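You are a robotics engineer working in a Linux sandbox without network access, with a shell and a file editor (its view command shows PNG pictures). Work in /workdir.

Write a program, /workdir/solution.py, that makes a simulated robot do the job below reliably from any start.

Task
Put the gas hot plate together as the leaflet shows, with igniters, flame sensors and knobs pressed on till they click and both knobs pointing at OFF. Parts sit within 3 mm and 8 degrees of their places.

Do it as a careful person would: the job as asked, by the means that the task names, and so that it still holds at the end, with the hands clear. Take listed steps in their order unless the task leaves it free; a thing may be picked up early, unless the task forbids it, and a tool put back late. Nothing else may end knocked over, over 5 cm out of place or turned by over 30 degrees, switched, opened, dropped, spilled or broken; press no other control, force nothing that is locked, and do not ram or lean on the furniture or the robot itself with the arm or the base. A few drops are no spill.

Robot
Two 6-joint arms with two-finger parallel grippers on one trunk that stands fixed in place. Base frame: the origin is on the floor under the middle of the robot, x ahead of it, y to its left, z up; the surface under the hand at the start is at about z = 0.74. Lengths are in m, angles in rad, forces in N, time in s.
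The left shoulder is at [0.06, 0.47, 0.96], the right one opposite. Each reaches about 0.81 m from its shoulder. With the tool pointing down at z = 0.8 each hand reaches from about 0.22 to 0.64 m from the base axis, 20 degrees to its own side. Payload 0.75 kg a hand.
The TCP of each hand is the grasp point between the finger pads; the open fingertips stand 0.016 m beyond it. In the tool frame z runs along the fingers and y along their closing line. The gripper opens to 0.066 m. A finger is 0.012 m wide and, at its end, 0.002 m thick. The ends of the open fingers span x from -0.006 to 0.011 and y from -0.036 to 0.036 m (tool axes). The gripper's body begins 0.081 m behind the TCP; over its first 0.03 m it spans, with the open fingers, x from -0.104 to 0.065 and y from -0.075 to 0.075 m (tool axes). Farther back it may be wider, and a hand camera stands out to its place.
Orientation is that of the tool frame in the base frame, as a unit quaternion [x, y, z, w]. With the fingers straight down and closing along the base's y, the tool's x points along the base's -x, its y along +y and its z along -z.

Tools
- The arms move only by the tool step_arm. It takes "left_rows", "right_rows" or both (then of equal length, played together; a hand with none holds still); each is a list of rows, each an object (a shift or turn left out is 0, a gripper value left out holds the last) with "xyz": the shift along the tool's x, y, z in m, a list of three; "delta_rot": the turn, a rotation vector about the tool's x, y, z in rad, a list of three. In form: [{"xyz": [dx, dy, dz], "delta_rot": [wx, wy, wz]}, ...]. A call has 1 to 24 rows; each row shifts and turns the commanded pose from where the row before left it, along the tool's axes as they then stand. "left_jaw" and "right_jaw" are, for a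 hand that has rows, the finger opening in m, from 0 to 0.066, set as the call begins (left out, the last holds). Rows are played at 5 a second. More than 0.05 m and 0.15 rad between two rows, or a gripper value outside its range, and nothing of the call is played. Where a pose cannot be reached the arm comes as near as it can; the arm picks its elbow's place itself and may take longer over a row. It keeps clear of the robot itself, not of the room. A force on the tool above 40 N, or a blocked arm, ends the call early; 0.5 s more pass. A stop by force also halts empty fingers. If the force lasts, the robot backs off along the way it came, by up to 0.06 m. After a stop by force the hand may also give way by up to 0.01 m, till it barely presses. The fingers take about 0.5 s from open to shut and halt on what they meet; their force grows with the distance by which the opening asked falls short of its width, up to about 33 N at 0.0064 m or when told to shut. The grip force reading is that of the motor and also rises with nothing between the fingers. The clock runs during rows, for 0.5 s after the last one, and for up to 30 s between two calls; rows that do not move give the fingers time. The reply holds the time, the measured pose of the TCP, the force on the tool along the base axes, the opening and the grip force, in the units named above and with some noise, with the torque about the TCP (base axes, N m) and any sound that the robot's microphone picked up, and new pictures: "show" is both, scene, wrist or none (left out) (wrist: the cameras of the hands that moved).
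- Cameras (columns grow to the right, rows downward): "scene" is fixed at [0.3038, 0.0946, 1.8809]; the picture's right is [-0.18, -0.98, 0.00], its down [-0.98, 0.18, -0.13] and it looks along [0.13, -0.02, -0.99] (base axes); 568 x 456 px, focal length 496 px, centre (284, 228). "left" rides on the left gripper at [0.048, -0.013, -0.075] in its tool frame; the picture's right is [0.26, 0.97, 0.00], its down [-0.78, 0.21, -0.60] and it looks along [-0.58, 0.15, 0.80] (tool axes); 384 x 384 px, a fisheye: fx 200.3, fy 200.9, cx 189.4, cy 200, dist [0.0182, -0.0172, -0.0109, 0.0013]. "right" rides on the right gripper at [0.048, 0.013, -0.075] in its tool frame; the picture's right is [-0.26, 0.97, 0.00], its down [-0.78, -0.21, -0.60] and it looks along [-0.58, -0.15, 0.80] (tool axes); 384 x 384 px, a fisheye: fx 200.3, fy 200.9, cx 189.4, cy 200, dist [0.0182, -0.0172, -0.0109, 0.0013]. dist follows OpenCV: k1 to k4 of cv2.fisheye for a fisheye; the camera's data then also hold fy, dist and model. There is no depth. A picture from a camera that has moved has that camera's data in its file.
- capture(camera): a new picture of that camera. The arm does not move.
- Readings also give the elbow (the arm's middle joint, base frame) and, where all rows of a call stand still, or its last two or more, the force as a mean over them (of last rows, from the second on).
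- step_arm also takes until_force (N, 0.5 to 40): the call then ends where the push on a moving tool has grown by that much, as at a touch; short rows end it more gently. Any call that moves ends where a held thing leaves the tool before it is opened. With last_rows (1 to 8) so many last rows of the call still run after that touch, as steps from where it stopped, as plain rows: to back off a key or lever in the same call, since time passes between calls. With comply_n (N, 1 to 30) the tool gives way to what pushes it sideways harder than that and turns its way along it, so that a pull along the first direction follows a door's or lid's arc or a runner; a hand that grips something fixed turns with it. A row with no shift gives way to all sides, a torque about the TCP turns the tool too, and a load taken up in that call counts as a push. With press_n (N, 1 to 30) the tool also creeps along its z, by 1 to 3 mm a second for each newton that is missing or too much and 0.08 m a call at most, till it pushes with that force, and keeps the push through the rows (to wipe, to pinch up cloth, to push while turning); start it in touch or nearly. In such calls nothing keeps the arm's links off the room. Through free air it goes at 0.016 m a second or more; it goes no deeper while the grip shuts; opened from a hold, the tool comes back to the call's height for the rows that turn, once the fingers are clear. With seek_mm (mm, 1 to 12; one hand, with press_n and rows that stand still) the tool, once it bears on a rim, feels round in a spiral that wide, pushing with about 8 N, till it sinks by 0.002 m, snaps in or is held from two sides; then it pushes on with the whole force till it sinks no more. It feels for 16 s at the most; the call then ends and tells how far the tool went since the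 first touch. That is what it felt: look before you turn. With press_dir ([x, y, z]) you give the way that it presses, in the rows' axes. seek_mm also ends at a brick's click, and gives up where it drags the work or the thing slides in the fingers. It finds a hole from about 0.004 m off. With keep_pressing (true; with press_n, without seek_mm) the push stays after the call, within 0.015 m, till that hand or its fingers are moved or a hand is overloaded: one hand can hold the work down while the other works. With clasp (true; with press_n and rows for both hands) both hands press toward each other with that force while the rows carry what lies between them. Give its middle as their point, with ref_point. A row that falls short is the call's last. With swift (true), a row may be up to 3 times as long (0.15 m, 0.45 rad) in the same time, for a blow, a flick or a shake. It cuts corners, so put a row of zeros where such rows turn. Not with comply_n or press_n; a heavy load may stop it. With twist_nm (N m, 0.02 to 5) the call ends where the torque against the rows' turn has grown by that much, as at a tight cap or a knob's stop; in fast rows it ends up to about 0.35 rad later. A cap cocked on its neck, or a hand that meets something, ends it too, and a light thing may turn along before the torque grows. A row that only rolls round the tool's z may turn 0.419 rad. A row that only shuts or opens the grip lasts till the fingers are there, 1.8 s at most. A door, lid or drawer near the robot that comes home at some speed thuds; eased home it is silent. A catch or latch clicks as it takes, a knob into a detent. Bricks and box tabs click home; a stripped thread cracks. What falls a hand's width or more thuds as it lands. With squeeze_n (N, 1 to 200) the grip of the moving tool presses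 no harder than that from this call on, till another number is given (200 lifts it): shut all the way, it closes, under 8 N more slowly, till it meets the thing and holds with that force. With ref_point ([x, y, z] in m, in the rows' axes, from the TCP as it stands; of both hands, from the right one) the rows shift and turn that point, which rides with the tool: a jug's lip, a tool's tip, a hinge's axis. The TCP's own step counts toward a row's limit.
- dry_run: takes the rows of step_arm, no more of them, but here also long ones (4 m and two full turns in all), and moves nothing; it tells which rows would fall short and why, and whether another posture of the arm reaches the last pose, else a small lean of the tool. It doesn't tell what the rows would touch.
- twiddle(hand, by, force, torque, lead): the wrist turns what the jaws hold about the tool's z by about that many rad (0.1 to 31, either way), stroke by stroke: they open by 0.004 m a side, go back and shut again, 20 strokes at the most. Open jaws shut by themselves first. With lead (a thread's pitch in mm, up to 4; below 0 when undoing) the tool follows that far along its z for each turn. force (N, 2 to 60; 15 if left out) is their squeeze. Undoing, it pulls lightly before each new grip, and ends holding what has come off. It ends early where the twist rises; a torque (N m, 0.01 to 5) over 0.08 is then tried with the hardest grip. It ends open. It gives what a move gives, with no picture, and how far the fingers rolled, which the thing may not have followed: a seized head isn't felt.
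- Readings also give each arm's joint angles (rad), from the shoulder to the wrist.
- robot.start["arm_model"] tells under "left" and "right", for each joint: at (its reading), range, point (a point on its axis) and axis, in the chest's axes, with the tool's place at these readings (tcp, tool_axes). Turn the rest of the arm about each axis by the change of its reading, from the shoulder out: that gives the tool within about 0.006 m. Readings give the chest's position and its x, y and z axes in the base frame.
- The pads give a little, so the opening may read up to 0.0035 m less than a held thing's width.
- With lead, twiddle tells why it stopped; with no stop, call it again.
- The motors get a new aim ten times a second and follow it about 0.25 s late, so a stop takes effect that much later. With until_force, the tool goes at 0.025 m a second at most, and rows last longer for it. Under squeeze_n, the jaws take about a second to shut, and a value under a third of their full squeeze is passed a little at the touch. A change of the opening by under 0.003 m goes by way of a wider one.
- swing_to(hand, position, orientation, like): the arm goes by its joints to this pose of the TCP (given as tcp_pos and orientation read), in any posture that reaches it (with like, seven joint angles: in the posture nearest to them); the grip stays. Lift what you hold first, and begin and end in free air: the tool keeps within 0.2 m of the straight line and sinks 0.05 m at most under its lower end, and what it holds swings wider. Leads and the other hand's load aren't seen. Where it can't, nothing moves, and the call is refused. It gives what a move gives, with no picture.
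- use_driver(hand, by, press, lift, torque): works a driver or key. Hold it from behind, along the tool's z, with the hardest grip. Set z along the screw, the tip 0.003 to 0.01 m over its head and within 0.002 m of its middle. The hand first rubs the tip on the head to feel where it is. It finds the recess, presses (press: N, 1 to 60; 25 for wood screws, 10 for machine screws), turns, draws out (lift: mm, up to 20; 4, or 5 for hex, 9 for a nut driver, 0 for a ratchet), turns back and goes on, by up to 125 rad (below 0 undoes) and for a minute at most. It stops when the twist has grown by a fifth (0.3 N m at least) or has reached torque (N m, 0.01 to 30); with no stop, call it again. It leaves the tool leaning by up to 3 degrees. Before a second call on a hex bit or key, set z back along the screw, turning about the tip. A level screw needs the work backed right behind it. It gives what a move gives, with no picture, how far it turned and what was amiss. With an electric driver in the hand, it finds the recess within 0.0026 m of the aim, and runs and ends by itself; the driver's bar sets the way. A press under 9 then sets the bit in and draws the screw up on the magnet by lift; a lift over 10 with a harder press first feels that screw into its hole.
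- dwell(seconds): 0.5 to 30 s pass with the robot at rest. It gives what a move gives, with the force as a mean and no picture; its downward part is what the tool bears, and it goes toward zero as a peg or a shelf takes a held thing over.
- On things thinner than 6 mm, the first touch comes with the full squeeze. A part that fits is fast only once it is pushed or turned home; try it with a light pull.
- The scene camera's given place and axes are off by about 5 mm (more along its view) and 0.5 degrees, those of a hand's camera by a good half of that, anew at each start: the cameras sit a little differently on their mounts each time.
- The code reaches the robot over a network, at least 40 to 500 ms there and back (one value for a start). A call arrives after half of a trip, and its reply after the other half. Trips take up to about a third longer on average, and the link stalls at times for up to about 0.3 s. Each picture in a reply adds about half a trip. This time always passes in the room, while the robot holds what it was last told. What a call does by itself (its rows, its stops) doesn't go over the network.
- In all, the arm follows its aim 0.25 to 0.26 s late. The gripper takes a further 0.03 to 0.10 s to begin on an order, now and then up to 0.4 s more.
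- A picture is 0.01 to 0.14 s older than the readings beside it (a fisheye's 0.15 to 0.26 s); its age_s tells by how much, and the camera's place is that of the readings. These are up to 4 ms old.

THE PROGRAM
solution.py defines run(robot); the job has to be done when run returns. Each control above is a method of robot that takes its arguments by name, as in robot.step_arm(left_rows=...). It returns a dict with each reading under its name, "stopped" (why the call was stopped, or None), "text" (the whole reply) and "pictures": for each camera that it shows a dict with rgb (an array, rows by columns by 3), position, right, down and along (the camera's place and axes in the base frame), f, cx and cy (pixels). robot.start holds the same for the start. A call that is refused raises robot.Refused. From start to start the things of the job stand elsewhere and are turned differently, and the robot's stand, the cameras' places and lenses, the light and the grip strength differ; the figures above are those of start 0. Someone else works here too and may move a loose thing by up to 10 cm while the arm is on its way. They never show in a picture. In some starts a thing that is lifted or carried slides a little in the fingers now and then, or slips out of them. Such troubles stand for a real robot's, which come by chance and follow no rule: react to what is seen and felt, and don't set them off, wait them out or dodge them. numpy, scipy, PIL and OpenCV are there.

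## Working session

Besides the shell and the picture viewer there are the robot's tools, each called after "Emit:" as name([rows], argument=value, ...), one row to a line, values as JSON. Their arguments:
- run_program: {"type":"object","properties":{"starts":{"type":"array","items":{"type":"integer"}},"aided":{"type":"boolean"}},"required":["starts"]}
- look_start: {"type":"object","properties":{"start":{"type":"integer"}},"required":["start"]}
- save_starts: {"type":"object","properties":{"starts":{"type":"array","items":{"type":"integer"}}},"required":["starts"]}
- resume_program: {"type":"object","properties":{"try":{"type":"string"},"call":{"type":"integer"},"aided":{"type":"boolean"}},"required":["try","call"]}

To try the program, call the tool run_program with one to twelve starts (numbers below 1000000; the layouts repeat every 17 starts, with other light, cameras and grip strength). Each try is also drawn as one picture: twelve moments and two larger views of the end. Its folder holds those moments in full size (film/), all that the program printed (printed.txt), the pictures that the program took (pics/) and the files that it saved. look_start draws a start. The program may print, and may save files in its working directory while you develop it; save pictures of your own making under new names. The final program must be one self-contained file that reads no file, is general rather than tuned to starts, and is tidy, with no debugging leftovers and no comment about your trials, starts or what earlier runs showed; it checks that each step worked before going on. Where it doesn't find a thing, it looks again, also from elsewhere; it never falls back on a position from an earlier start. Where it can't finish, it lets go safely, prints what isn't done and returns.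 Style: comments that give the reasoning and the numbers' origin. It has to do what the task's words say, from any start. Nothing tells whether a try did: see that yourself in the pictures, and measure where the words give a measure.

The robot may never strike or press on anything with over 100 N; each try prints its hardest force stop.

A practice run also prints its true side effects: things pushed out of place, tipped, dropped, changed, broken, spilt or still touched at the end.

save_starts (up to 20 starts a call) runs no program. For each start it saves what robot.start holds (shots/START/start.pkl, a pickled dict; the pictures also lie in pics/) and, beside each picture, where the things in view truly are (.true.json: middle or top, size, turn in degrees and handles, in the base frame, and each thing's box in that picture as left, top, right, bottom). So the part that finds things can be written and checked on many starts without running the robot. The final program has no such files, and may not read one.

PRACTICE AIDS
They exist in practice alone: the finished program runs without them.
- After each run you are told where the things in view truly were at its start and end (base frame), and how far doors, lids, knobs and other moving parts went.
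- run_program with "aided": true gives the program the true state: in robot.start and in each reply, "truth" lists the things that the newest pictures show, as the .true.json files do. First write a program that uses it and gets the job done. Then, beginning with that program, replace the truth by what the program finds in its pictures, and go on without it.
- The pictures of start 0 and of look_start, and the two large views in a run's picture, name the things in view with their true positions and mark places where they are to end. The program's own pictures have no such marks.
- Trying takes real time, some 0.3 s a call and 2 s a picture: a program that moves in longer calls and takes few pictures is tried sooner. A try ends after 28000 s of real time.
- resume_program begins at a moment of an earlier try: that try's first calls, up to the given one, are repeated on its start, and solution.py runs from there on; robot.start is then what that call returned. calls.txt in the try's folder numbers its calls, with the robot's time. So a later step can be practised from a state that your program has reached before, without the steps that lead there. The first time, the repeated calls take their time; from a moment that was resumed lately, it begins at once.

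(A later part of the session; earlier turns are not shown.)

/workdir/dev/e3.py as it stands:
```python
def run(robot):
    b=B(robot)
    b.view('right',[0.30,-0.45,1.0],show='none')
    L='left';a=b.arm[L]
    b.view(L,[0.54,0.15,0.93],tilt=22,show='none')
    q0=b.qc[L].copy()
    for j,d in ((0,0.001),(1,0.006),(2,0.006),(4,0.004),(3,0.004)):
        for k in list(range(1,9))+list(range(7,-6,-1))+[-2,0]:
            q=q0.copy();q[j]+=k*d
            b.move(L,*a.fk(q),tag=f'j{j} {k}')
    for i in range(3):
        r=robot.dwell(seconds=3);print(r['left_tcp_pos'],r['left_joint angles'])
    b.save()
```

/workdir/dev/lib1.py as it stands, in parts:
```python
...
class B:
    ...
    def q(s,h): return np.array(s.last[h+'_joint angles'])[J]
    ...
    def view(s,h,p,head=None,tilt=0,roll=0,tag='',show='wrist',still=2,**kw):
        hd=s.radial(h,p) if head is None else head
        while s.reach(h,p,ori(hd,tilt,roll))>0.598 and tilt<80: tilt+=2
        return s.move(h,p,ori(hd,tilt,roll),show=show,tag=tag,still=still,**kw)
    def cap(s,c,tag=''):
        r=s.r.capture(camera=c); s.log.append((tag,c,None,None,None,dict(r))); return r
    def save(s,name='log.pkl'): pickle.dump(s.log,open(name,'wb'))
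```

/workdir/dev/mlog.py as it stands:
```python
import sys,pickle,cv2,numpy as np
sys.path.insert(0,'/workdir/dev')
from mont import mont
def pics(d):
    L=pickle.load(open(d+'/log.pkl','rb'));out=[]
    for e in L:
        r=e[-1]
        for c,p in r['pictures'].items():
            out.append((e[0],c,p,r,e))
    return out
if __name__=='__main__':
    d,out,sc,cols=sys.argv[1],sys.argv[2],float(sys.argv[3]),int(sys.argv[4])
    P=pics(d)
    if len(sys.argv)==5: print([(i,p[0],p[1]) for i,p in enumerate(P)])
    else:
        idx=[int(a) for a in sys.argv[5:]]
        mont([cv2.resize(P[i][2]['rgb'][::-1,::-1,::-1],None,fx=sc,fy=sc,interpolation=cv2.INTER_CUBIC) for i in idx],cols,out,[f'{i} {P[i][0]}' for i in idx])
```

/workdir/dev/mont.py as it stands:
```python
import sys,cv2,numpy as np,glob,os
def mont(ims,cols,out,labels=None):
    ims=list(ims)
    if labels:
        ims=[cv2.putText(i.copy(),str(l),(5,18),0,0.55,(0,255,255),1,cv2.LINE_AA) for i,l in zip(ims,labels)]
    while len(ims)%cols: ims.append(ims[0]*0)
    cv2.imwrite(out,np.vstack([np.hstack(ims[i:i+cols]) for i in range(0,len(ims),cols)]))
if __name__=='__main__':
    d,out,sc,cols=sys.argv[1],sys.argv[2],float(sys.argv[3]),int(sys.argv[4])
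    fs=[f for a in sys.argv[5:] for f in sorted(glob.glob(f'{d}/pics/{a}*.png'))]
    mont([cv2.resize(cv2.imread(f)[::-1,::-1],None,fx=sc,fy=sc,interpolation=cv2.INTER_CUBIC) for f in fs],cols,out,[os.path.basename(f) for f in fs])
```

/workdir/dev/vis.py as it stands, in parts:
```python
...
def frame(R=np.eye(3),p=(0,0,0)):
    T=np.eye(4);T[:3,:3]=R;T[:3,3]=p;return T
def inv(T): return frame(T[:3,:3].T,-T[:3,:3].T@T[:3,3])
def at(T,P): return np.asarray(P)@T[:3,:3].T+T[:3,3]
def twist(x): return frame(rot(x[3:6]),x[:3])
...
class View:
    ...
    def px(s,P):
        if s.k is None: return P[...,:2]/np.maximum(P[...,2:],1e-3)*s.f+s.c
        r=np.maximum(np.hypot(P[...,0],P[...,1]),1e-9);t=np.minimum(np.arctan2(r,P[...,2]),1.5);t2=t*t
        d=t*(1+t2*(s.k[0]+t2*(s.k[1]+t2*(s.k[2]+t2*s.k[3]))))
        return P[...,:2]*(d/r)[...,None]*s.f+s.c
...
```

```bash
cd /workdir; ls -la --time-style=full-iso runs/005_start*/log.pkl; cat > dev/plot.py <<'E'
import cv2,numpy as np
COL=[(0,0,220),(0,150,0),(220,0,0),(0,140,220),(180,0,180),(150,150,0),(0,0,0)]
def plot(series,w=560,h=280,title='',dots=True,lines=True):
    im=np.full((h,w,3),255,np.uint8)
    X=np.concatenate([s[0] for s in series]);Y=np.concatenate([s[1] for s in series])
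    x0,x1,y0,y1=X.min(),X.max()+1e-9,Y.min(),Y.max()+1e-9
    f=lambda x,y:(int(45+(x-x0)/(x1-x0)*(w-55)),int(h-20-(y-y0)/(y1-y0)*(h-40)))
    for v in np.linspace(y0,y1,5):
        cv2.line(im,f(x0,v),f(x1,v),(225,225,225));cv2.putText(im,f'{v:.3g}',(0,f(x0,v)[1]),0,0.38,(0,0,0),1,cv2.LINE_AA)
    for v in np.linspace(x0,x1,5): cv2.putText(im,f'{v:.3g}',(f(v,y0)[0]-12,h-5),0,0.38,(0,0,0),1,cv2.LINE_AA)
    for k,(x,y) in enumerate(series):
        p=[f(a,b) for a,b in zip(x,y)]
        if lines:
            for a,b in zip(p,p[1:]): cv2.line(im,a,b,COL[k%7],1,cv2.LINE_AA)
        if dots:
            for a in p: cv2.circle(im,a,2,COL[k%7],-1)
    cv2.putText(im,title,(50,14),0,0.45,(0,0,0),1,cv2.LINE_AA)
    return im
E
cat > tmp/t.py <<'E'
import sys;sys.path.insert(0,'dev')
from mlog import *
from kin import *
from plot import plot
ims=[]
for j in (0,1,2,4,3):
  for s in (4,1,2):
    L=pickle.load(open(f'runs/005_start{s}/log.pkl','rb'))
    E=[e for e in L if e[0].startswith(f'j{j}')]
    qc=np.array([e[4] for e in E]);q=np.array([np.array(e[5]['left_joint angles'])[J] for e in E])
    ims.append(plot([((qc[:,j]-qc[-1,j])*1e3,(q[:,j]-qc[-1,j])*1e3)],title=f'start {s} joint {j}'))
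mont(ims,3,'tmp/a.png')
E
python3 tmp/t.py; grep -E "^j1" runs/005_start4/printed.txt | cut -c1-150
```

```text
-rw-r--r-- 1 agent agent 249581 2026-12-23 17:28:39.965607532 +0000 runs/005_start1/log.pkl
-rw-r--r-- 1 agent agent 249439 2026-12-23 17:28:56.487091462 +0000 runs/005_start2/log.pkl
-rw-r--r-- 1 agent agent 249919 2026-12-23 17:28:49.811142865 +0000 runs/005_start4/log.pkl
j1 1 left t 28.8 cmd [0.5398 0.1501 0.9265] err [1.4 0.1 3.8] dq [-3. -2. -6.  7.  5. -1.] F [1.5, -0.6, 1.8] w 0.0659 None []
j1 2 left t 29.8 cmd [0.5397 0.1502 0.9231] err [ 0.6 -0.7  6.1] dq [-2. -8. -4.  7.  1.  1.] F [-0.6, 1.0, 1.3] w 0.0659 None []
j1 3 left t 30.9 cmd [0.5395 0.1504 0.9196] err [-0.2 -0.6  3.1] dq [-2. -2. -6.  7.  8. -4.] F [-1.9, 1.6, 1.1] w 0.0659 None []
j1 4 left t 31.9 cmd [0.5393 0.1505 0.9162] err [ 0.6 -0.9  4.7] dq [-2. -5. -6.  7.  5. -2.] F [-2.5, 1.9, 0.2] w 0.0659 None []
j1 5 left t 32.9 cmd [0.539  0.1506 0.9127] err [ 0.6 -1.   6.9] dq [ -2. -11.  -2.   7.  -0.  -2.] F [0.5, -0.2, 2.2] w 0.0659 None []
j1 6 left t 33.8 cmd [0.5388 0.1508 0.9093] err [ 0.4 -0.8  4.4] dq [-2. -6.  0.  7. -0. -2.] F [-3.5, 1.3, 1.2] w 0.0659 None []
j1 7 left t 34.8 cmd [0.5385 0.151  0.9058] err [ 0.3 -1.   5. ] dq [-2. -7.  0.  7. -0. -2.] F [-2.6, 0.8, 0.3] w 0.0659 None []
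j1 8 left t 35.8 cmd [0.5383 0.1512 0.9023] err [ 0.2 -1.1  6.8] dq [ -2. -11.   0.   5.  -0.  -2.] F [0.3, -0.7, 2.0] w 0.0659 None []
j1 7 left t 36.8 cmd [0.5385 0.151  0.9058] err [-0.3 -0.7  2.9] dq [-2. -3. -4.  5.  7. -2.] F [-4.8, 2.9, 0.0] w 0.0659 None []
j1 6 left t 37.7 cmd [0.5388 0.1508 0.9093] err [-0.5 -0.4 -0.5] dq [-2.  3. -4.  5.  7. -1.] F [-2.5, 1.4, 0.5] w 0.0659 None []
j1 5 left t 38.7 cmd [0.539  0.1506 0.9127] err [-0.7 -0.3 -3.7] dq [-0.  9. -6.  5.  8. -1.] F [-4.7, 3.8, -1.1] w 0.0659 None []
j1 4 left t 39.7 cmd [0.5393 0.1505 0.9162] err [-0.8  0.  -7. ] dq [-0. 15. -6.  3.  8.  1.] F [0.2, 0.0, -1.0] w 0.0659 None []
j1 3 left t 40.6 cmd [0.5395 0.1504 0.9196] err [ -0.9  -0.7 -10.2] dq [-0. 21. -6.  7.  5.  1.] F [3.2, -2.8, 1.3] w 0.0659 None []
j1 2 left t 41.6 cmd [0.5397 0.1502 0.9231] err [ -1.4  -0.4 -13.7] dq [-0. 27. -6.  7.  7.  1.] F [-0.9, 1.8, -2.4] w 0.0659 None []
j1 1 left t 42.6 cmd [0.5398 0.1501 0.9265] err [ -1.1   0.1 -17.1] dq [-0. 33. -6.  3.  7.  3.] F [3.7, -2.7, -0.6] w 0.0659 None []
j1 0 left t 43.6 cmd [0.54 0.15 0.93] err [ -2.4   0.5 -20.5] dq [-0. 39. -6.  3. 12.  1.] F [2.2, -0.6, -1.4] w 0.0659 None []
j1 -1 left t 44.6 cmd [0.5401 0.1499 0.9335] err [ -2.6  -0.3 -22.8] dq [-0. 43. -6.  9. 10. -6.] F [-0.2, -0.5, -2.9] w 0.0659 None []
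j1 -2 left t 45.6 cmd [0.5403 0.1498 0.9369] err [ -1.8  -0.1 -21.5] dq [-0. 40. -6.  5.  8. -8.] F [2.3, -1.6, -2.0] w 0.0659 None []
j1 -3 left t 46.6 cmd [0.5404 0.1498 0.9404] err [ -1.8  -0.3 -22.2] dq [-0. 43. -7.  5. 10. -1.] F [1.8, -0.3, -2.5] w 0.0659 None []
j1 -4 left t 47.6 cmd [0.5405 0.1497 0.9439] err [ -0.6  -0.6 -19.9] dq [-0. 38. -7.  3.  7. -1.] F [4.7, -3.3, 0.3] w 0.0659 None []
j1 -5 left t 48.6 cmd [0.5405 0.1496 0.9473] err [ -0.5  -0.8 -20.6] dq [-0. 41. -7.  5.  7. -1.] F [3.8, -2.5, -0.7] w 0.0659 None []
j1 -2 left t 49.6 cmd [0.5403 0.1498 0.9369] err [-0.1 -0.8 -9.7] dq [-0. 21. -7.  3.  7. -1.] F [-1.4, 0.2, -2.5] w 0.0659 None []
j1 0 left t 50.5 cmd [0.54 0.15 0.93] err [ 0.1 -0.8 -2.5] dq [-0.  9. -7.  3.  7. -1.] F [-1.2, 0.0, 1.0] w 0.0659 None []
```

View /workdir/tmp/a.png

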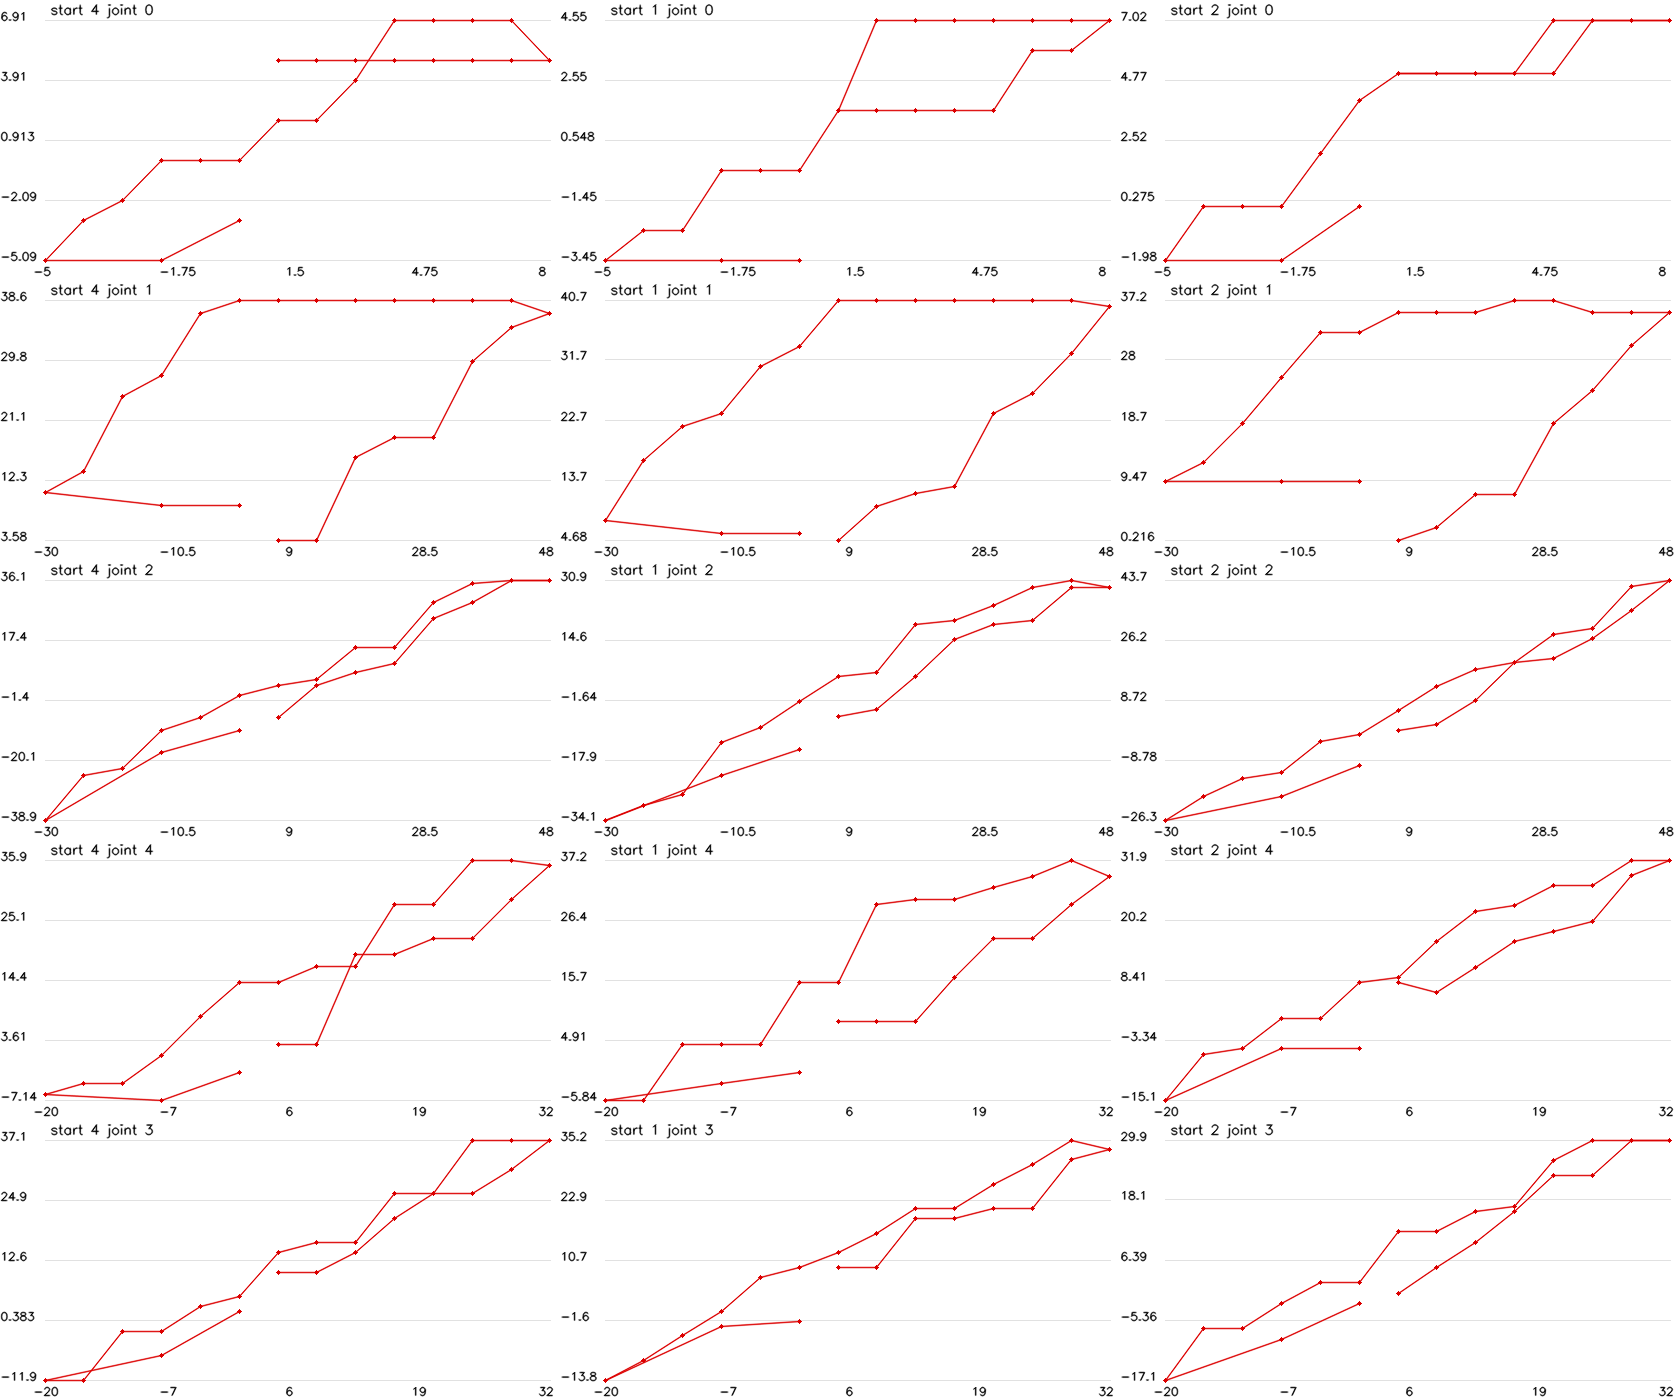

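```bash
cd /workdir; cat > dev/e4.py <<'E'
def run(robot):
    b=B(robot)
    for L,o,y in (('left','right',1),('right','left',-1)):
        b.view(o,[0.30,-0.45*y,1.0],show='none')
        b.view(L,[0.46,0.04*y,0.93],head=-60*y,tilt=0,show='none')
        p=[0.46,0.01-0.03*y,0.88]
        b.view(L,p,head=-80*y,tilt=0,show='none')
        for w in (0.066,0.05,0.036,0.02,0.01,0.0):
            b.view(L,p,head=-80*y,tag=f'jaw{w}',still=4,**{L+'_jaw':w})
        b.view(L,[0.4,0.1*y,0.98],show='none',**{L+'_jaw':0.066})
    # the hands look at each other
    b.view('right',[0.40,-0.2,1.0],show='none')
    b.view('left',[0.40,0.08,0.97],head=0,show='none',left_jaw=0.02)
    b.view('right',[0.40,-0.06,0.99],head=90,tilt=40,tag='other')
    b.view('left',[0.40,0.10,0.97],head=-45,show='none')
    b.cap('right','other')
    b.view('left',[0.40,0.12,0.97],head=-90,show='none')
    b.cap('right','other')
    b.view('left',[0.40,0.10,0.97],head=45,show='none')
    b.cap('right','other')
    b.view('left',[0.40,0.10,0.97],head=90,show='none')
    b.cap('right','other')
    b.save()
E
cat dev/kin.py dev/lib1.py dev/e4.py > solution.py
```

```text
(no output)
```

Emit:
run_program(starts=[4])

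```text
start 4: the program ran to its end; ended at 66 s after 31 calls; force stops 0; side effects: none; picture: runs/006_start4/film.png
truly, at the start (base frame, m): chrome drip ring middle [0.36, 0.29, 0.759], turned -90.0 degrees; large burner head middle [0.34, 0.17, 0.764], turned -90.0 degrees; large burner cap middle [0.34, -0.068, 0.759], turned -90.0 degrees; iron grate middle [0.586, 0.347, 0.779], turned -150.0 degrees; chrome drip ring middle [0.411, -0.258, 0.759], turned 179.0 degrees; small burner head middle [0.41, -0.367, 0.764], turned -4.0 degrees; small burner cap middle [0.286, 0.045, 0.759], turned -46.0 degrees; iron grate middle [0.61, -0.296, 0.779], turned 163.0 degrees; white igniter middle [0.355, 0.091, 0.766], turned 162.0 degrees; burner knob middle [0.397, 0.395, 0.763], turned 144.0 degrees; white igniter middle [0.38, 0.003, 0.766], turned 73.0 degrees; copper flame sensor middle [0.496, -0.404, 0.766], turned 29.0 degrees; burner knob middle [0.289, -0.383, 0.763], turned -105.0 degrees; hot plate case middle [0.505, 0.01, 0.791], turned -90.0 degrees; hot plate job board middle [0.45, 0.01, 0.748], turned -90.0 degrees
truly, at the end (base frame, m): chrome drip ring middle [0.36, 0.29, 0.759], turned -90.0 degrees; large burner head middle [0.34, 0.17, 0.764], turned -90.0 degrees; large burner cap middle [0.34, -0.068, 0.759], turned -90.0 degrees; iron grate middle [0.586, 0.347, 0.779], turned -150.0 degrees; chrome drip ring middle [0.411, -0.258, 0.759], turned 179.0 degrees; small burner head middle [0.41, -0.367, 0.764], turned -4.0 degrees; small burner cap middle [0.286, 0.045, 0.759], turned -46.0 degrees; iron grate middle [0.61, -0.296, 0.779], turned 163.0 degrees; white igniter middle [0.355, 0.091, 0.766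], turned 162.0 degrees; burner knob middle [0.397, 0.395, 0.763], turned 144.0 degrees; white igniter middle [0.38, 0.003, 0.766], turned 73.0 degrees; burner knob middle [0.289, -0.383, 0.763], turned -105.0 degrees; hot plate case middle [0.505, 0.01, 0.791], turned -90.0 degrees; hot plate job board middle [0.45, 0.01, 0.748], turned -90.0 degrees; hot plate leaflet middle [0.808, 0.094, 0.873], turned -88.0 degrees
] err [ 0.3 -0.9  1.6] dq [  3.  12. -31.  -6.  21.   4.] F [-2.6, 2.7, 0.5] w 0.0101 None []
jaw0.0 left t 19.8 cmd [ 0.46 -0.02  0.88] err [ 0.2 -1.   1.4] dq [  3.  14. -31.  -6.  21.   4.] F [-2.7, 2.6, 0.4] w 0.0 None []
 left t 22.1 cmd [0.4  0.1  0.98] err [  1.1  -1.6 -13. ] dq [ -1.  33. -12.   2.   6.  -2.] F [4.1, -4.0, -0.3] w 0.0659 None []
 left t 25.1 cmd [0.3  0.45 1.  ] err [ 0.1 -0.6 -1.4] dq [ -9.   2.   3.  14.  -4. -15.] F [3.9, -0.6, 1.1] w 0.0659 None []
 right t 28.3 cmd [ 0.46 -0.04  0.93] err [ 0.2 -1.1  4.1] dq [ -1. -11.   9.   2.  -4.   9.] F [-7.8, -8.9, -1.7] w 0.0659 None []
 right t 30.3 cmd [0.46 0.04 0.88] err [ 0.8 -3.4  2.5] dq [-4. -8.  7. -1.  8.  0.] F [-7.1, -7.8, -0.5] w 0.0659 None []
jaw0.066 right t 32.0 cmd [0.46 0.04 0.88] err [ 0.9 -3.   2.7] dq [-4. -8.  6. -1.  8.  0.] F [-6.6, -6.8, 0.2] w 0.0659 None []
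jaw0.05 right t 34.1 cmd [0.46 0.04 0.88] err [ 0.9 -2.3  2.7] dq [-4. -6.  4.  3.  5.  0.] F [-0.1, -0.6, 0.4] w 0.0499 None []
jaw0.036 right t 36.2 cmd [0.46 0.04 0.88] err [ 1.1 -1.5  2.7] dq [-4. -5.  2.  5.  1.  0.] F [1.6, 1.1, 1.8] w 0.0359 None []
jaw0.02 right t 38.4 cmd [0.46 0.04 0.88] err [ 1.5 -2.1  2.7] dq [-4. -6.  2. -1.  3.  1.] F [-7.4, -7.9, -1.5] w 0.0199 None []
jaw0.01 right t 40.5 cmd [0.46 0.04 0.88] err [ 0.9 -2.  -1.2] dq [-4. -3. 11.  1. -5.  1.] F [4.0, 3.9, 1.6] w 0.0101 None []
jaw0.0 right t 42.6 cmd [0.46 0.04 0.88] err [ 1.  -2.1 -2. ] dq [-2. -3. 13. -1. -5.  1.] F [3.6, 3.1, 1.8] w 0.0 None []
 right t 44.9 cmd [ 0.4  -0.1   0.98] err [  1.9   3.3 -14.1] dq [  2.  35. -10.   2.  -5.   1.] F [5.4, 5.2, 0.9] w 0.0659 None []
 right t 46.6 cmd [ 0.4 -0.2  1. ] err [  1.7   1.2 -10.4] dq [-3. 27. -5.  5. -1. -4.] F [6.3, 5.0, 1.9] w 0.0659 None []
 left t 49.6 cmd [0.4  0.08 0.97] err [1.4 1.5 2.5] dq [ -6. -10.   7.   1.  -3.  -7.] F [-5.0, 5.6, -3.0] w 0.0203 None []
other right t 52.6 cmd [ 0.4  -0.06  0.99] err [-1.9 -1.8  2.4] dq [-1. -9.  5. -4.  6.  3.] F [-4.6, -4.1, -1.2] w 0.0659 None []
 left t 55.1 cmd [0.4  0.1  0.97] err [  0.4  -0.5 -15.1] dq [-1. 31. -1.  2. -2.  1.] F [0.7, -1.8, -2.4] w 0.0203 None []
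 left t 57.9 cmd [0.4  0.12 0.97] err [  0.9  -0.3 -13.8] dq [-1. 28. -1.  1. -3.  0.] F [2.7, -4.1, -0.4] w 0.0203 None []
 left t 62.9 cmd [0.4  0.1  0.97] err [0.8 0.2 2.3] dq [-1. -4. -1. -1.  2. -1.] F [-0.1, 1.0, 0.7] w 0.0203 None []
 left t 65.7 cmd [0.4  0.1  0.97] err [ 0.5 -0.3  2.1] dq [-0. -1. -3. -0.  2. -1.] F [-1.2, 2.9, -0.2] w 0.0203 None []
```

```bash
cd /workdir; python3 dev/mlog.py runs/006_start4 x 1 1; python3 dev/mlog.py runs/006_start4 tmp/a.png 1.5 3 0 2 4 6 8 10 12 14 16
```

```text
[(0, 'jaw0.066', 'left'), (1, 'jaw0.05', 'left'), (2, 'jaw0.036', 'left'), (3, 'jaw0.02', 'left'), (4, 'jaw0.01', 'left'), (5, 'jaw0.0', 'left'), (6, 'jaw0.066', 'right'), (7, 'jaw0.05', 'right'), (8, 'jaw0.036', 'right'), (9, 'jaw0.02', 'right'), (10, 'jaw0.01', 'right'), (11, 'jaw0.0', 'right'), (12, 'other', 'right'), (13, 'other', 'right'), (14, 'other', 'right'), (15, 'other', 'right'), (16, 'other', 'right')]
```

View /workdir/tmp/a.png

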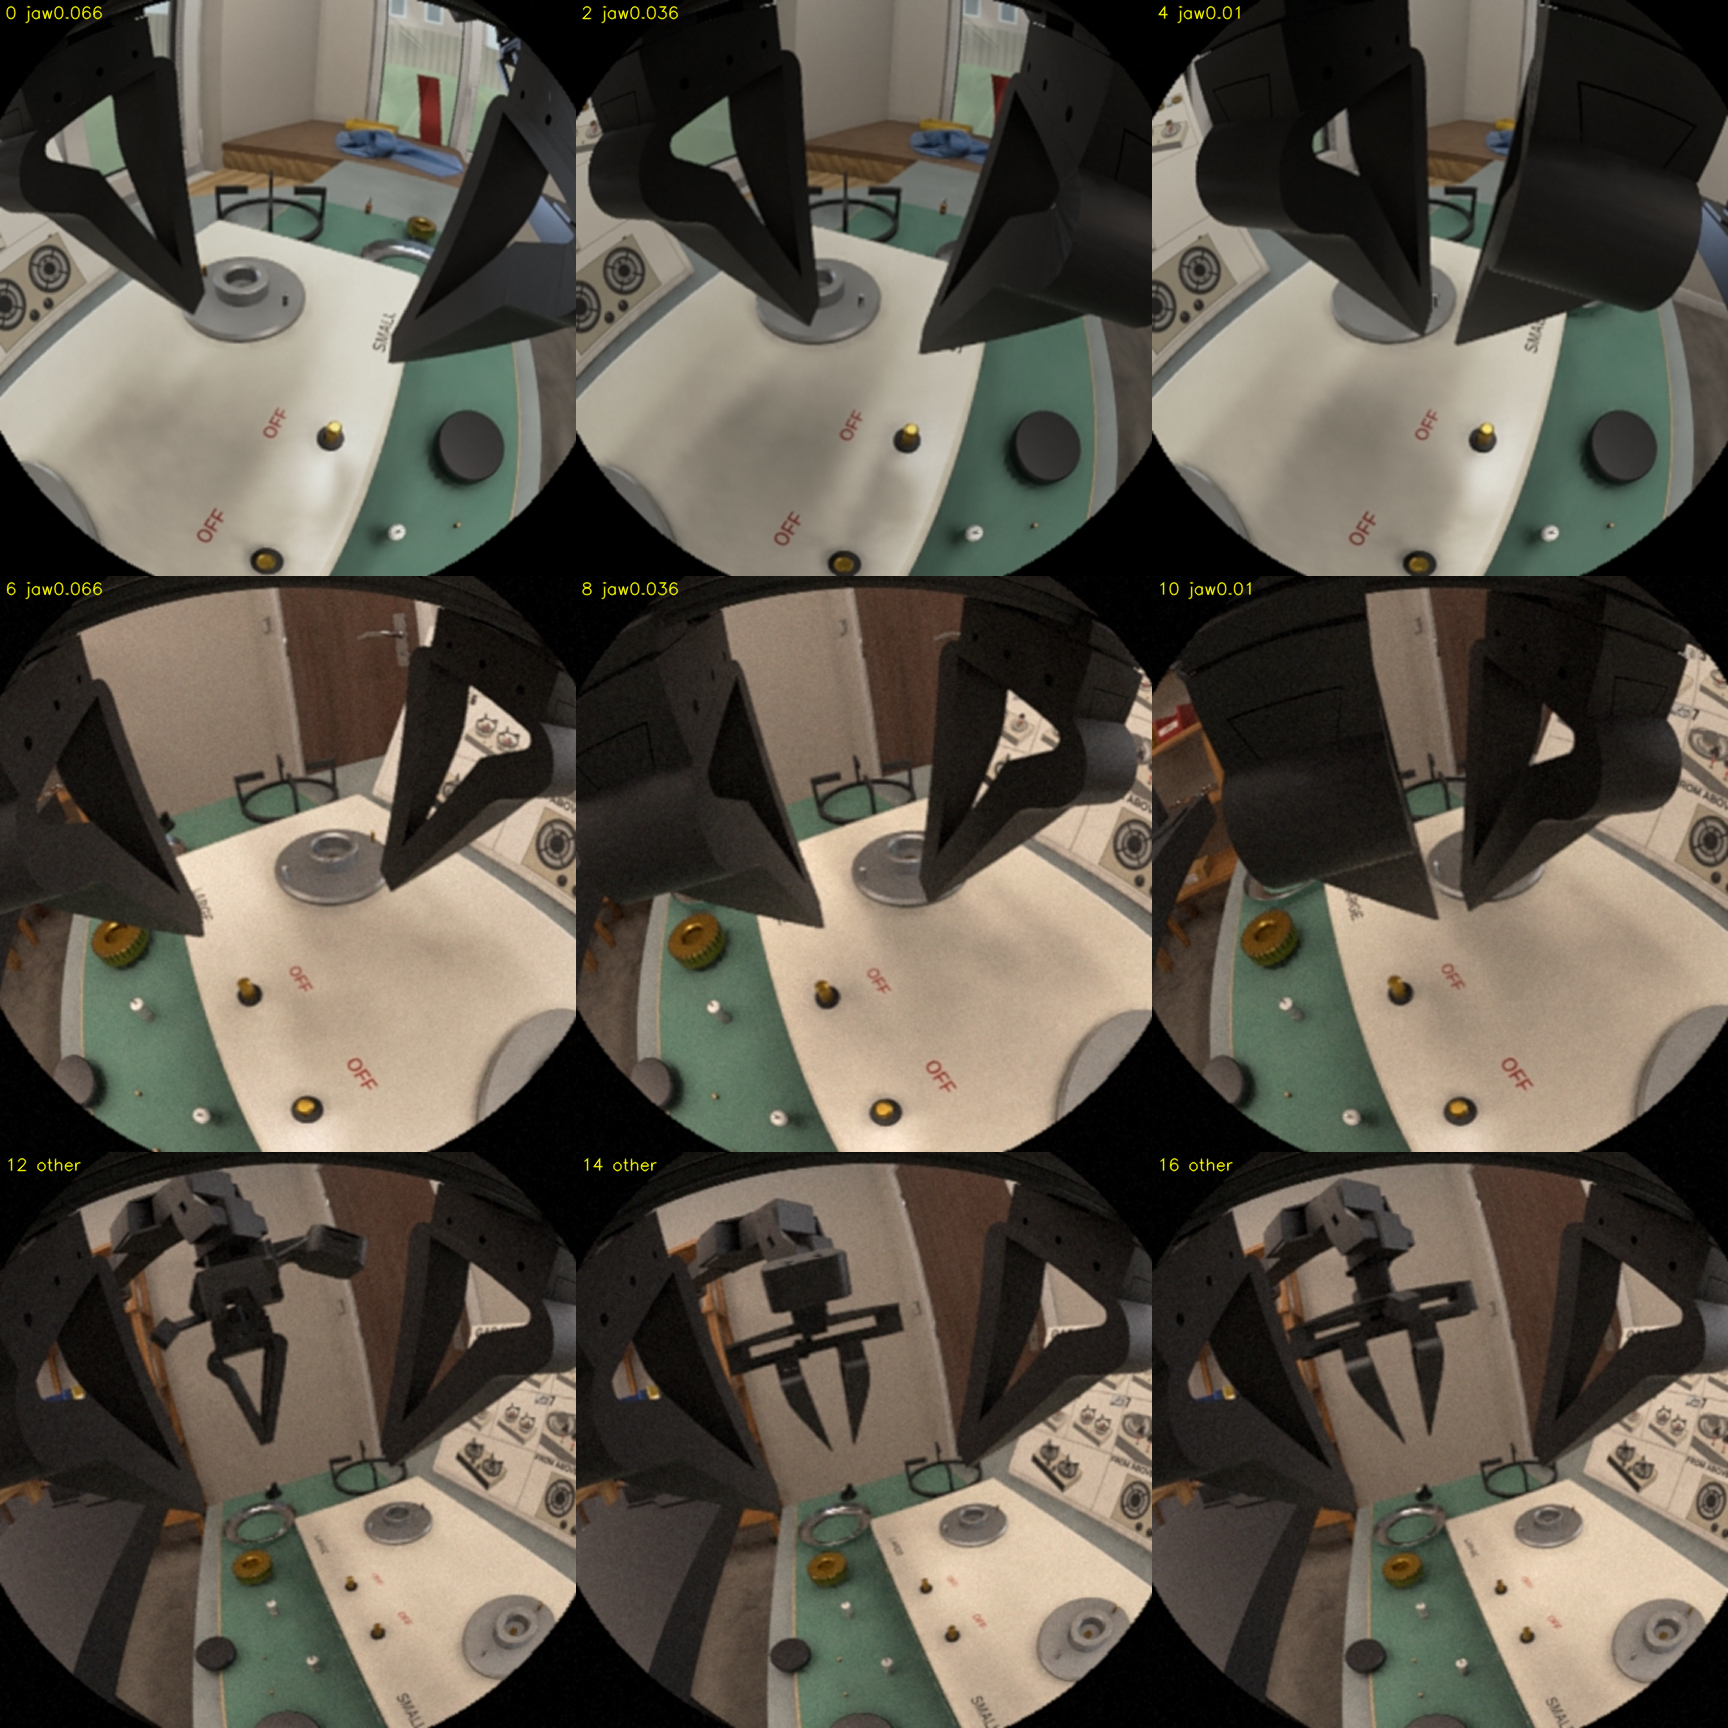

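```bash
cd /workdir; cat > tmp/t.py <<'E'
import sys;sys.path.insert(0,'dev')
from mlog import *
P=pics('runs/006_start4')
def g(i,sc,box=(0,0,384,384),step=20):
    im=P[i][2]['rgb'][:,:,::-1][box[1]:box[3],box[0]:box[2]]
    im=(255*(im/255.)**0.55).astype(np.uint8)
    im=cv2.resize(im,None,fx=sc,fy=sc,interpolation=cv2.INTER_CUBIC)
    for x in range(-(-box[0]//step)*step,box[2],step):
        X=int((x-box[0]+.5)*sc);cv2.putText(im,str(x),(X-8,10),0,0.33,(0,255,255),1)
        for y in range(-(-box[1]//step)*step,box[3],step):
            Y=int((y-box[1]+.5)*sc);cv2.circle(im,(X,Y),1,(0,0,255),-1)
            cv2.putText(im,str(y),(0,Y+4),0,0.33,(0,255,255),1)
    return im
mont([g(i,2.6,(0,120,384,384)) for i in (0,3,2,5)],2,'tmp/a.png')
mont([g(i,5,(120,120,300,300)) for i in (12,16)],2,'tmp/b.png')
E
python3 tmp/t.py
```

```text
(no output)
```

View /workdir/tmp/a.png

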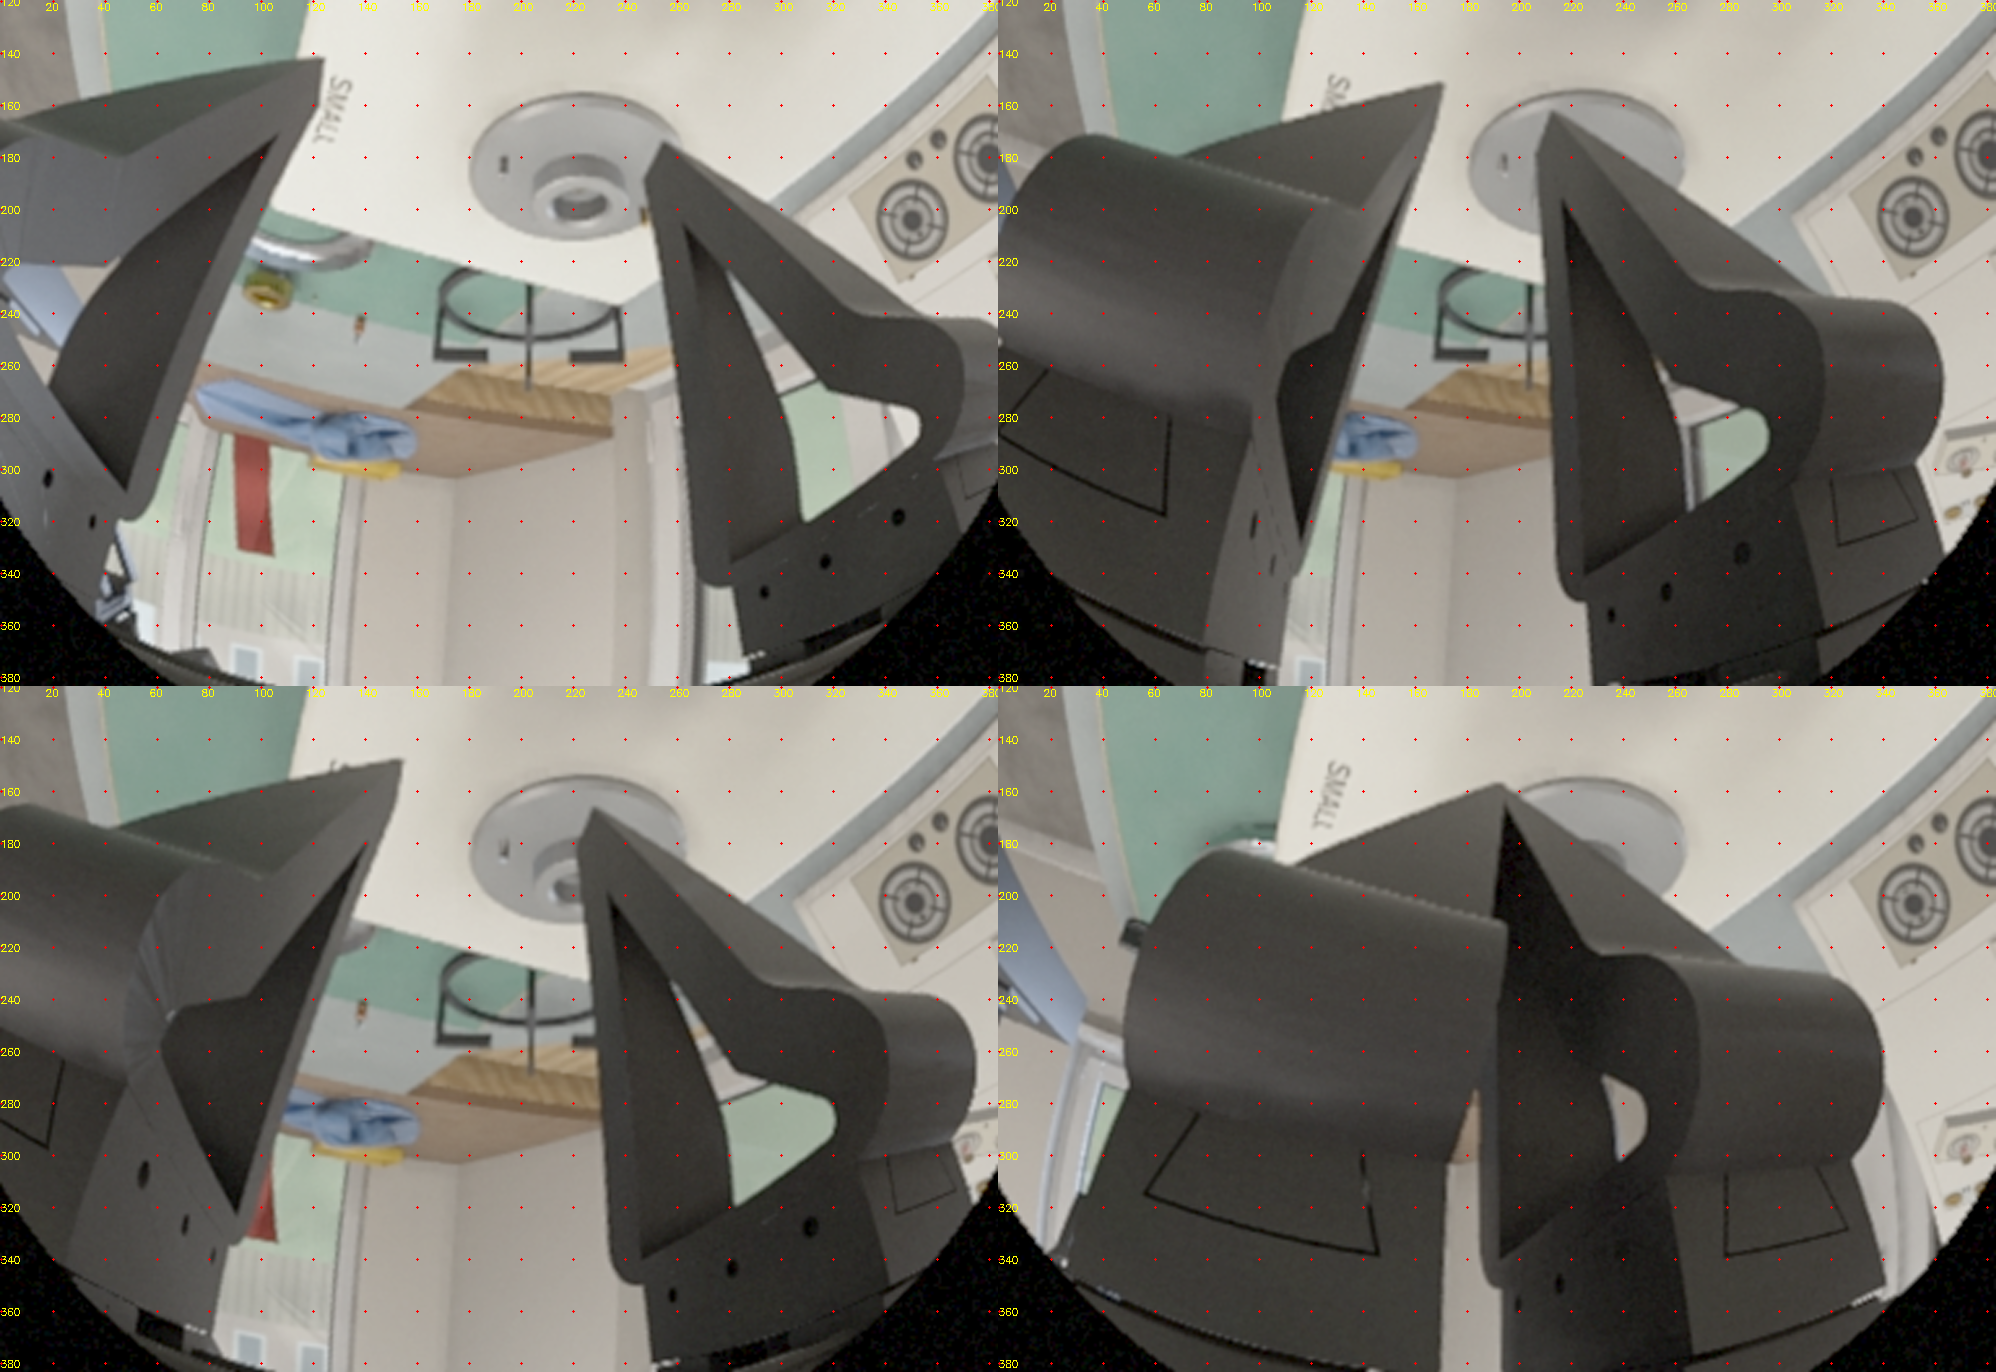

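```bash
cd /workdir; cat > tmp/t.py <<'E'
import sys;sys.path.insert(0,'dev')
from mlog import *
from vis import *
np.set_printoptions(precision=2, suppress=True, linewidth=160)
from scipy.optimize import least_squares
P=pics('runs/006_start4')
v=View(P[0][2]);r=P[0][3]
Tt=frame(Rot.from_quat(r['left_orientation']).as_matrix(),r['left_tcp_pos'])
M=inv(Tt)@v.T
obs={(1,'A'):{66:(663,142),20:(553,112),36:(594,121),0:(504,99)},(1,'B'):{66:(645,178),20:(538,151),36:(578,160)},(1,'W'):{66:(684,224),20:(566,199),36:(611,210)},
(1,'C'):{66:(697,578),20:(559,594),36:(611,590),0:(483,594)},(1,'D'):{66:(845,312),20:(697,286),36:(760,297),0:(602,267)},(1,'E'):{66:(925,319),20:(808,297),36:(859,305),0:(737,276)},
(1,'H1'):{66:(898,517),20:(744,552),36:(810,540)},(1,'H2'):{66:(825,562),20:(668,592),36:(731,582),0:(562,597)},(1,'H3'):{66:(764,592),20:(613,615),36:(672,609),0:(521,617)},
(1,'WT'):{66:(730,565),20:(588,575),36:(643,572)},(-1,'A'):{66:(324,59),20:(445,83),36:(401,73)},(-1,'B'):{66:(322,102),20:(440,125),36:(398,112)},(-1,'W'):{66:(278,134),20:(417,164),36:(364,157)},
(-1,'D'):{66:(122,155),20:(372,215),36:(268,195),0:(508,240)},(-1,'WT'):{66:(126,491),20:(303,541),36:(236,527)},(-1,'H2'):{66:(48,479),20:(255,525),36:(143,488)},
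(1,'BI'):{66:(963,385),20:(828,365),36:(888,375),0:(700,355)},(1,'BO'):{20:(945,385),36:(975,385),0:(886,385)},(1,'NI'):{66:(935,460),20:(793,480),36:(860,472),0:(672,488)},(1,'NO'):{20:(915,468),36:(950,455),0:(852,470)},(1,'TO'):{20:(945,560),0:(888,600)},(1,'WO'):{66:(790,425),20:(686,422),36:(728,422),0:(617,425)}}
names=sorted({k[1] for k in obs})
def res(x):
    T=inv(M@twist(x[:6]));out=[]
    for (s,n),o in obs.items():
        p=x[6+3*names.index(n):][:3]
        for w,(X,Y) in o.items():
            out+=list(v.px(at(T,np.array([p[0],s*(p[1]+w/2000),p[2]])))-[X/2.6-.5,120+Y/2.6-.5])
    return np.r_[out,x[:3]/0.003,x[3:6]/0.005]
r=least_squares(res,np.r_[np.zeros(6),np.tile([0,0,-0.01],len(names))],loss='soft_l1')
print(M[:3,3]*1e3,(M@twist(r.x[:6]))[:3,3]*1e3,np.degrees(r.x[3:6]))
for i,n in enumerate(names): print(n,r.x[6+3*i:][:3]*1e3)
print(r.fun.round(1))
E
python3 tmp/t.py
```

```text
[ 49.17 -12.89 -73.94] [ 49.19 -11.68 -73.94] [ 0.02  0.11 -0.57]
A [10.4   0.78 15.29]
B [ 2.61 -0.14 13.24]
BI [ 30.73   5.12 -57.51]
BO [ 29.83  23.69 -57.98]
C [-20.55   6.06 -59.11]
D [ 22.94   4.66 -41.86]
E [ 25.16  17.2  -43.13]
H1 [ 15.36   7.93 -64.56]
H2 [  0.73   9.81 -63.94]
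H3 [ -6.8    6.67 -64.95]
NI [ 23.84   6.26 -62.22]
NO [ 23.73  23.65 -62.14]
TO [ 24.24  22.87 -73.36]
W [ 4.53  2.5  -4.59]
WO [ -5.96  21.15 -38.07]
WT [-13.28   7.06 -58.16]
[-0.4 -0.1  1.  -0.1  0.1  0.5  0.4 -0.2  0.  -0.3  0.5 -0.4 -0.1 -0.1  0.2  1.3 -0.2 -0.  -0.6 -0.3  0.5  2.2 -0.7 -0.5 -0.1  0.5  0.6 -1.3  3.8  0.3  0.1
 -0.9  0.8 -0.4 -1.  -1.1 -0.1 -0.6  1.1 -0.6 -0.2 -0.1 -0.5  1.7 -0.  -0.  -0.  -0.   0.   0.1 -2.3  0.2  0.3 -0.9 -0.5 -0.2  6.6 -0.6  0.7  0.1 -1.2 -0.1
 -0.3 -0.   0.7  0.   0.2 -0.7 -1.  -0.3 -0.7  0.1  0.4 -0.5 -0.1  0.3  0.6  0.5  0.  -0.7 -0.2  0.4  0.1  1.8 -0.4  0.  -0.6  0.2  0.9 -1.3  0.1  1.2 -0.3
  0.3  2.9 -0.2 -5.6  0.9 -1.  -1.1 -0.2  1.5 -0.1  0.3 -1.6 -2.8 -0.1 12.1 10.9 16.2  1.5 -3.9 -2.6  1.3 -0.1 -0.9  0.4  0.5 -0.6  0.1  0.4 -0.2  0.2  0.
  2.5 -1.1 -0.8  0.6 -0.7  0.6  0.6 -0.4 -0.3 -1.9  0.  -0.1  0.2  1.6  0.6  1.6 -0.4 -1.1  1.5  0.2 -1.5  0.2 -1.   0.9  1.5 -2.7  0.4  0.1  0.1  0.1  0.4
 -2. ]
```

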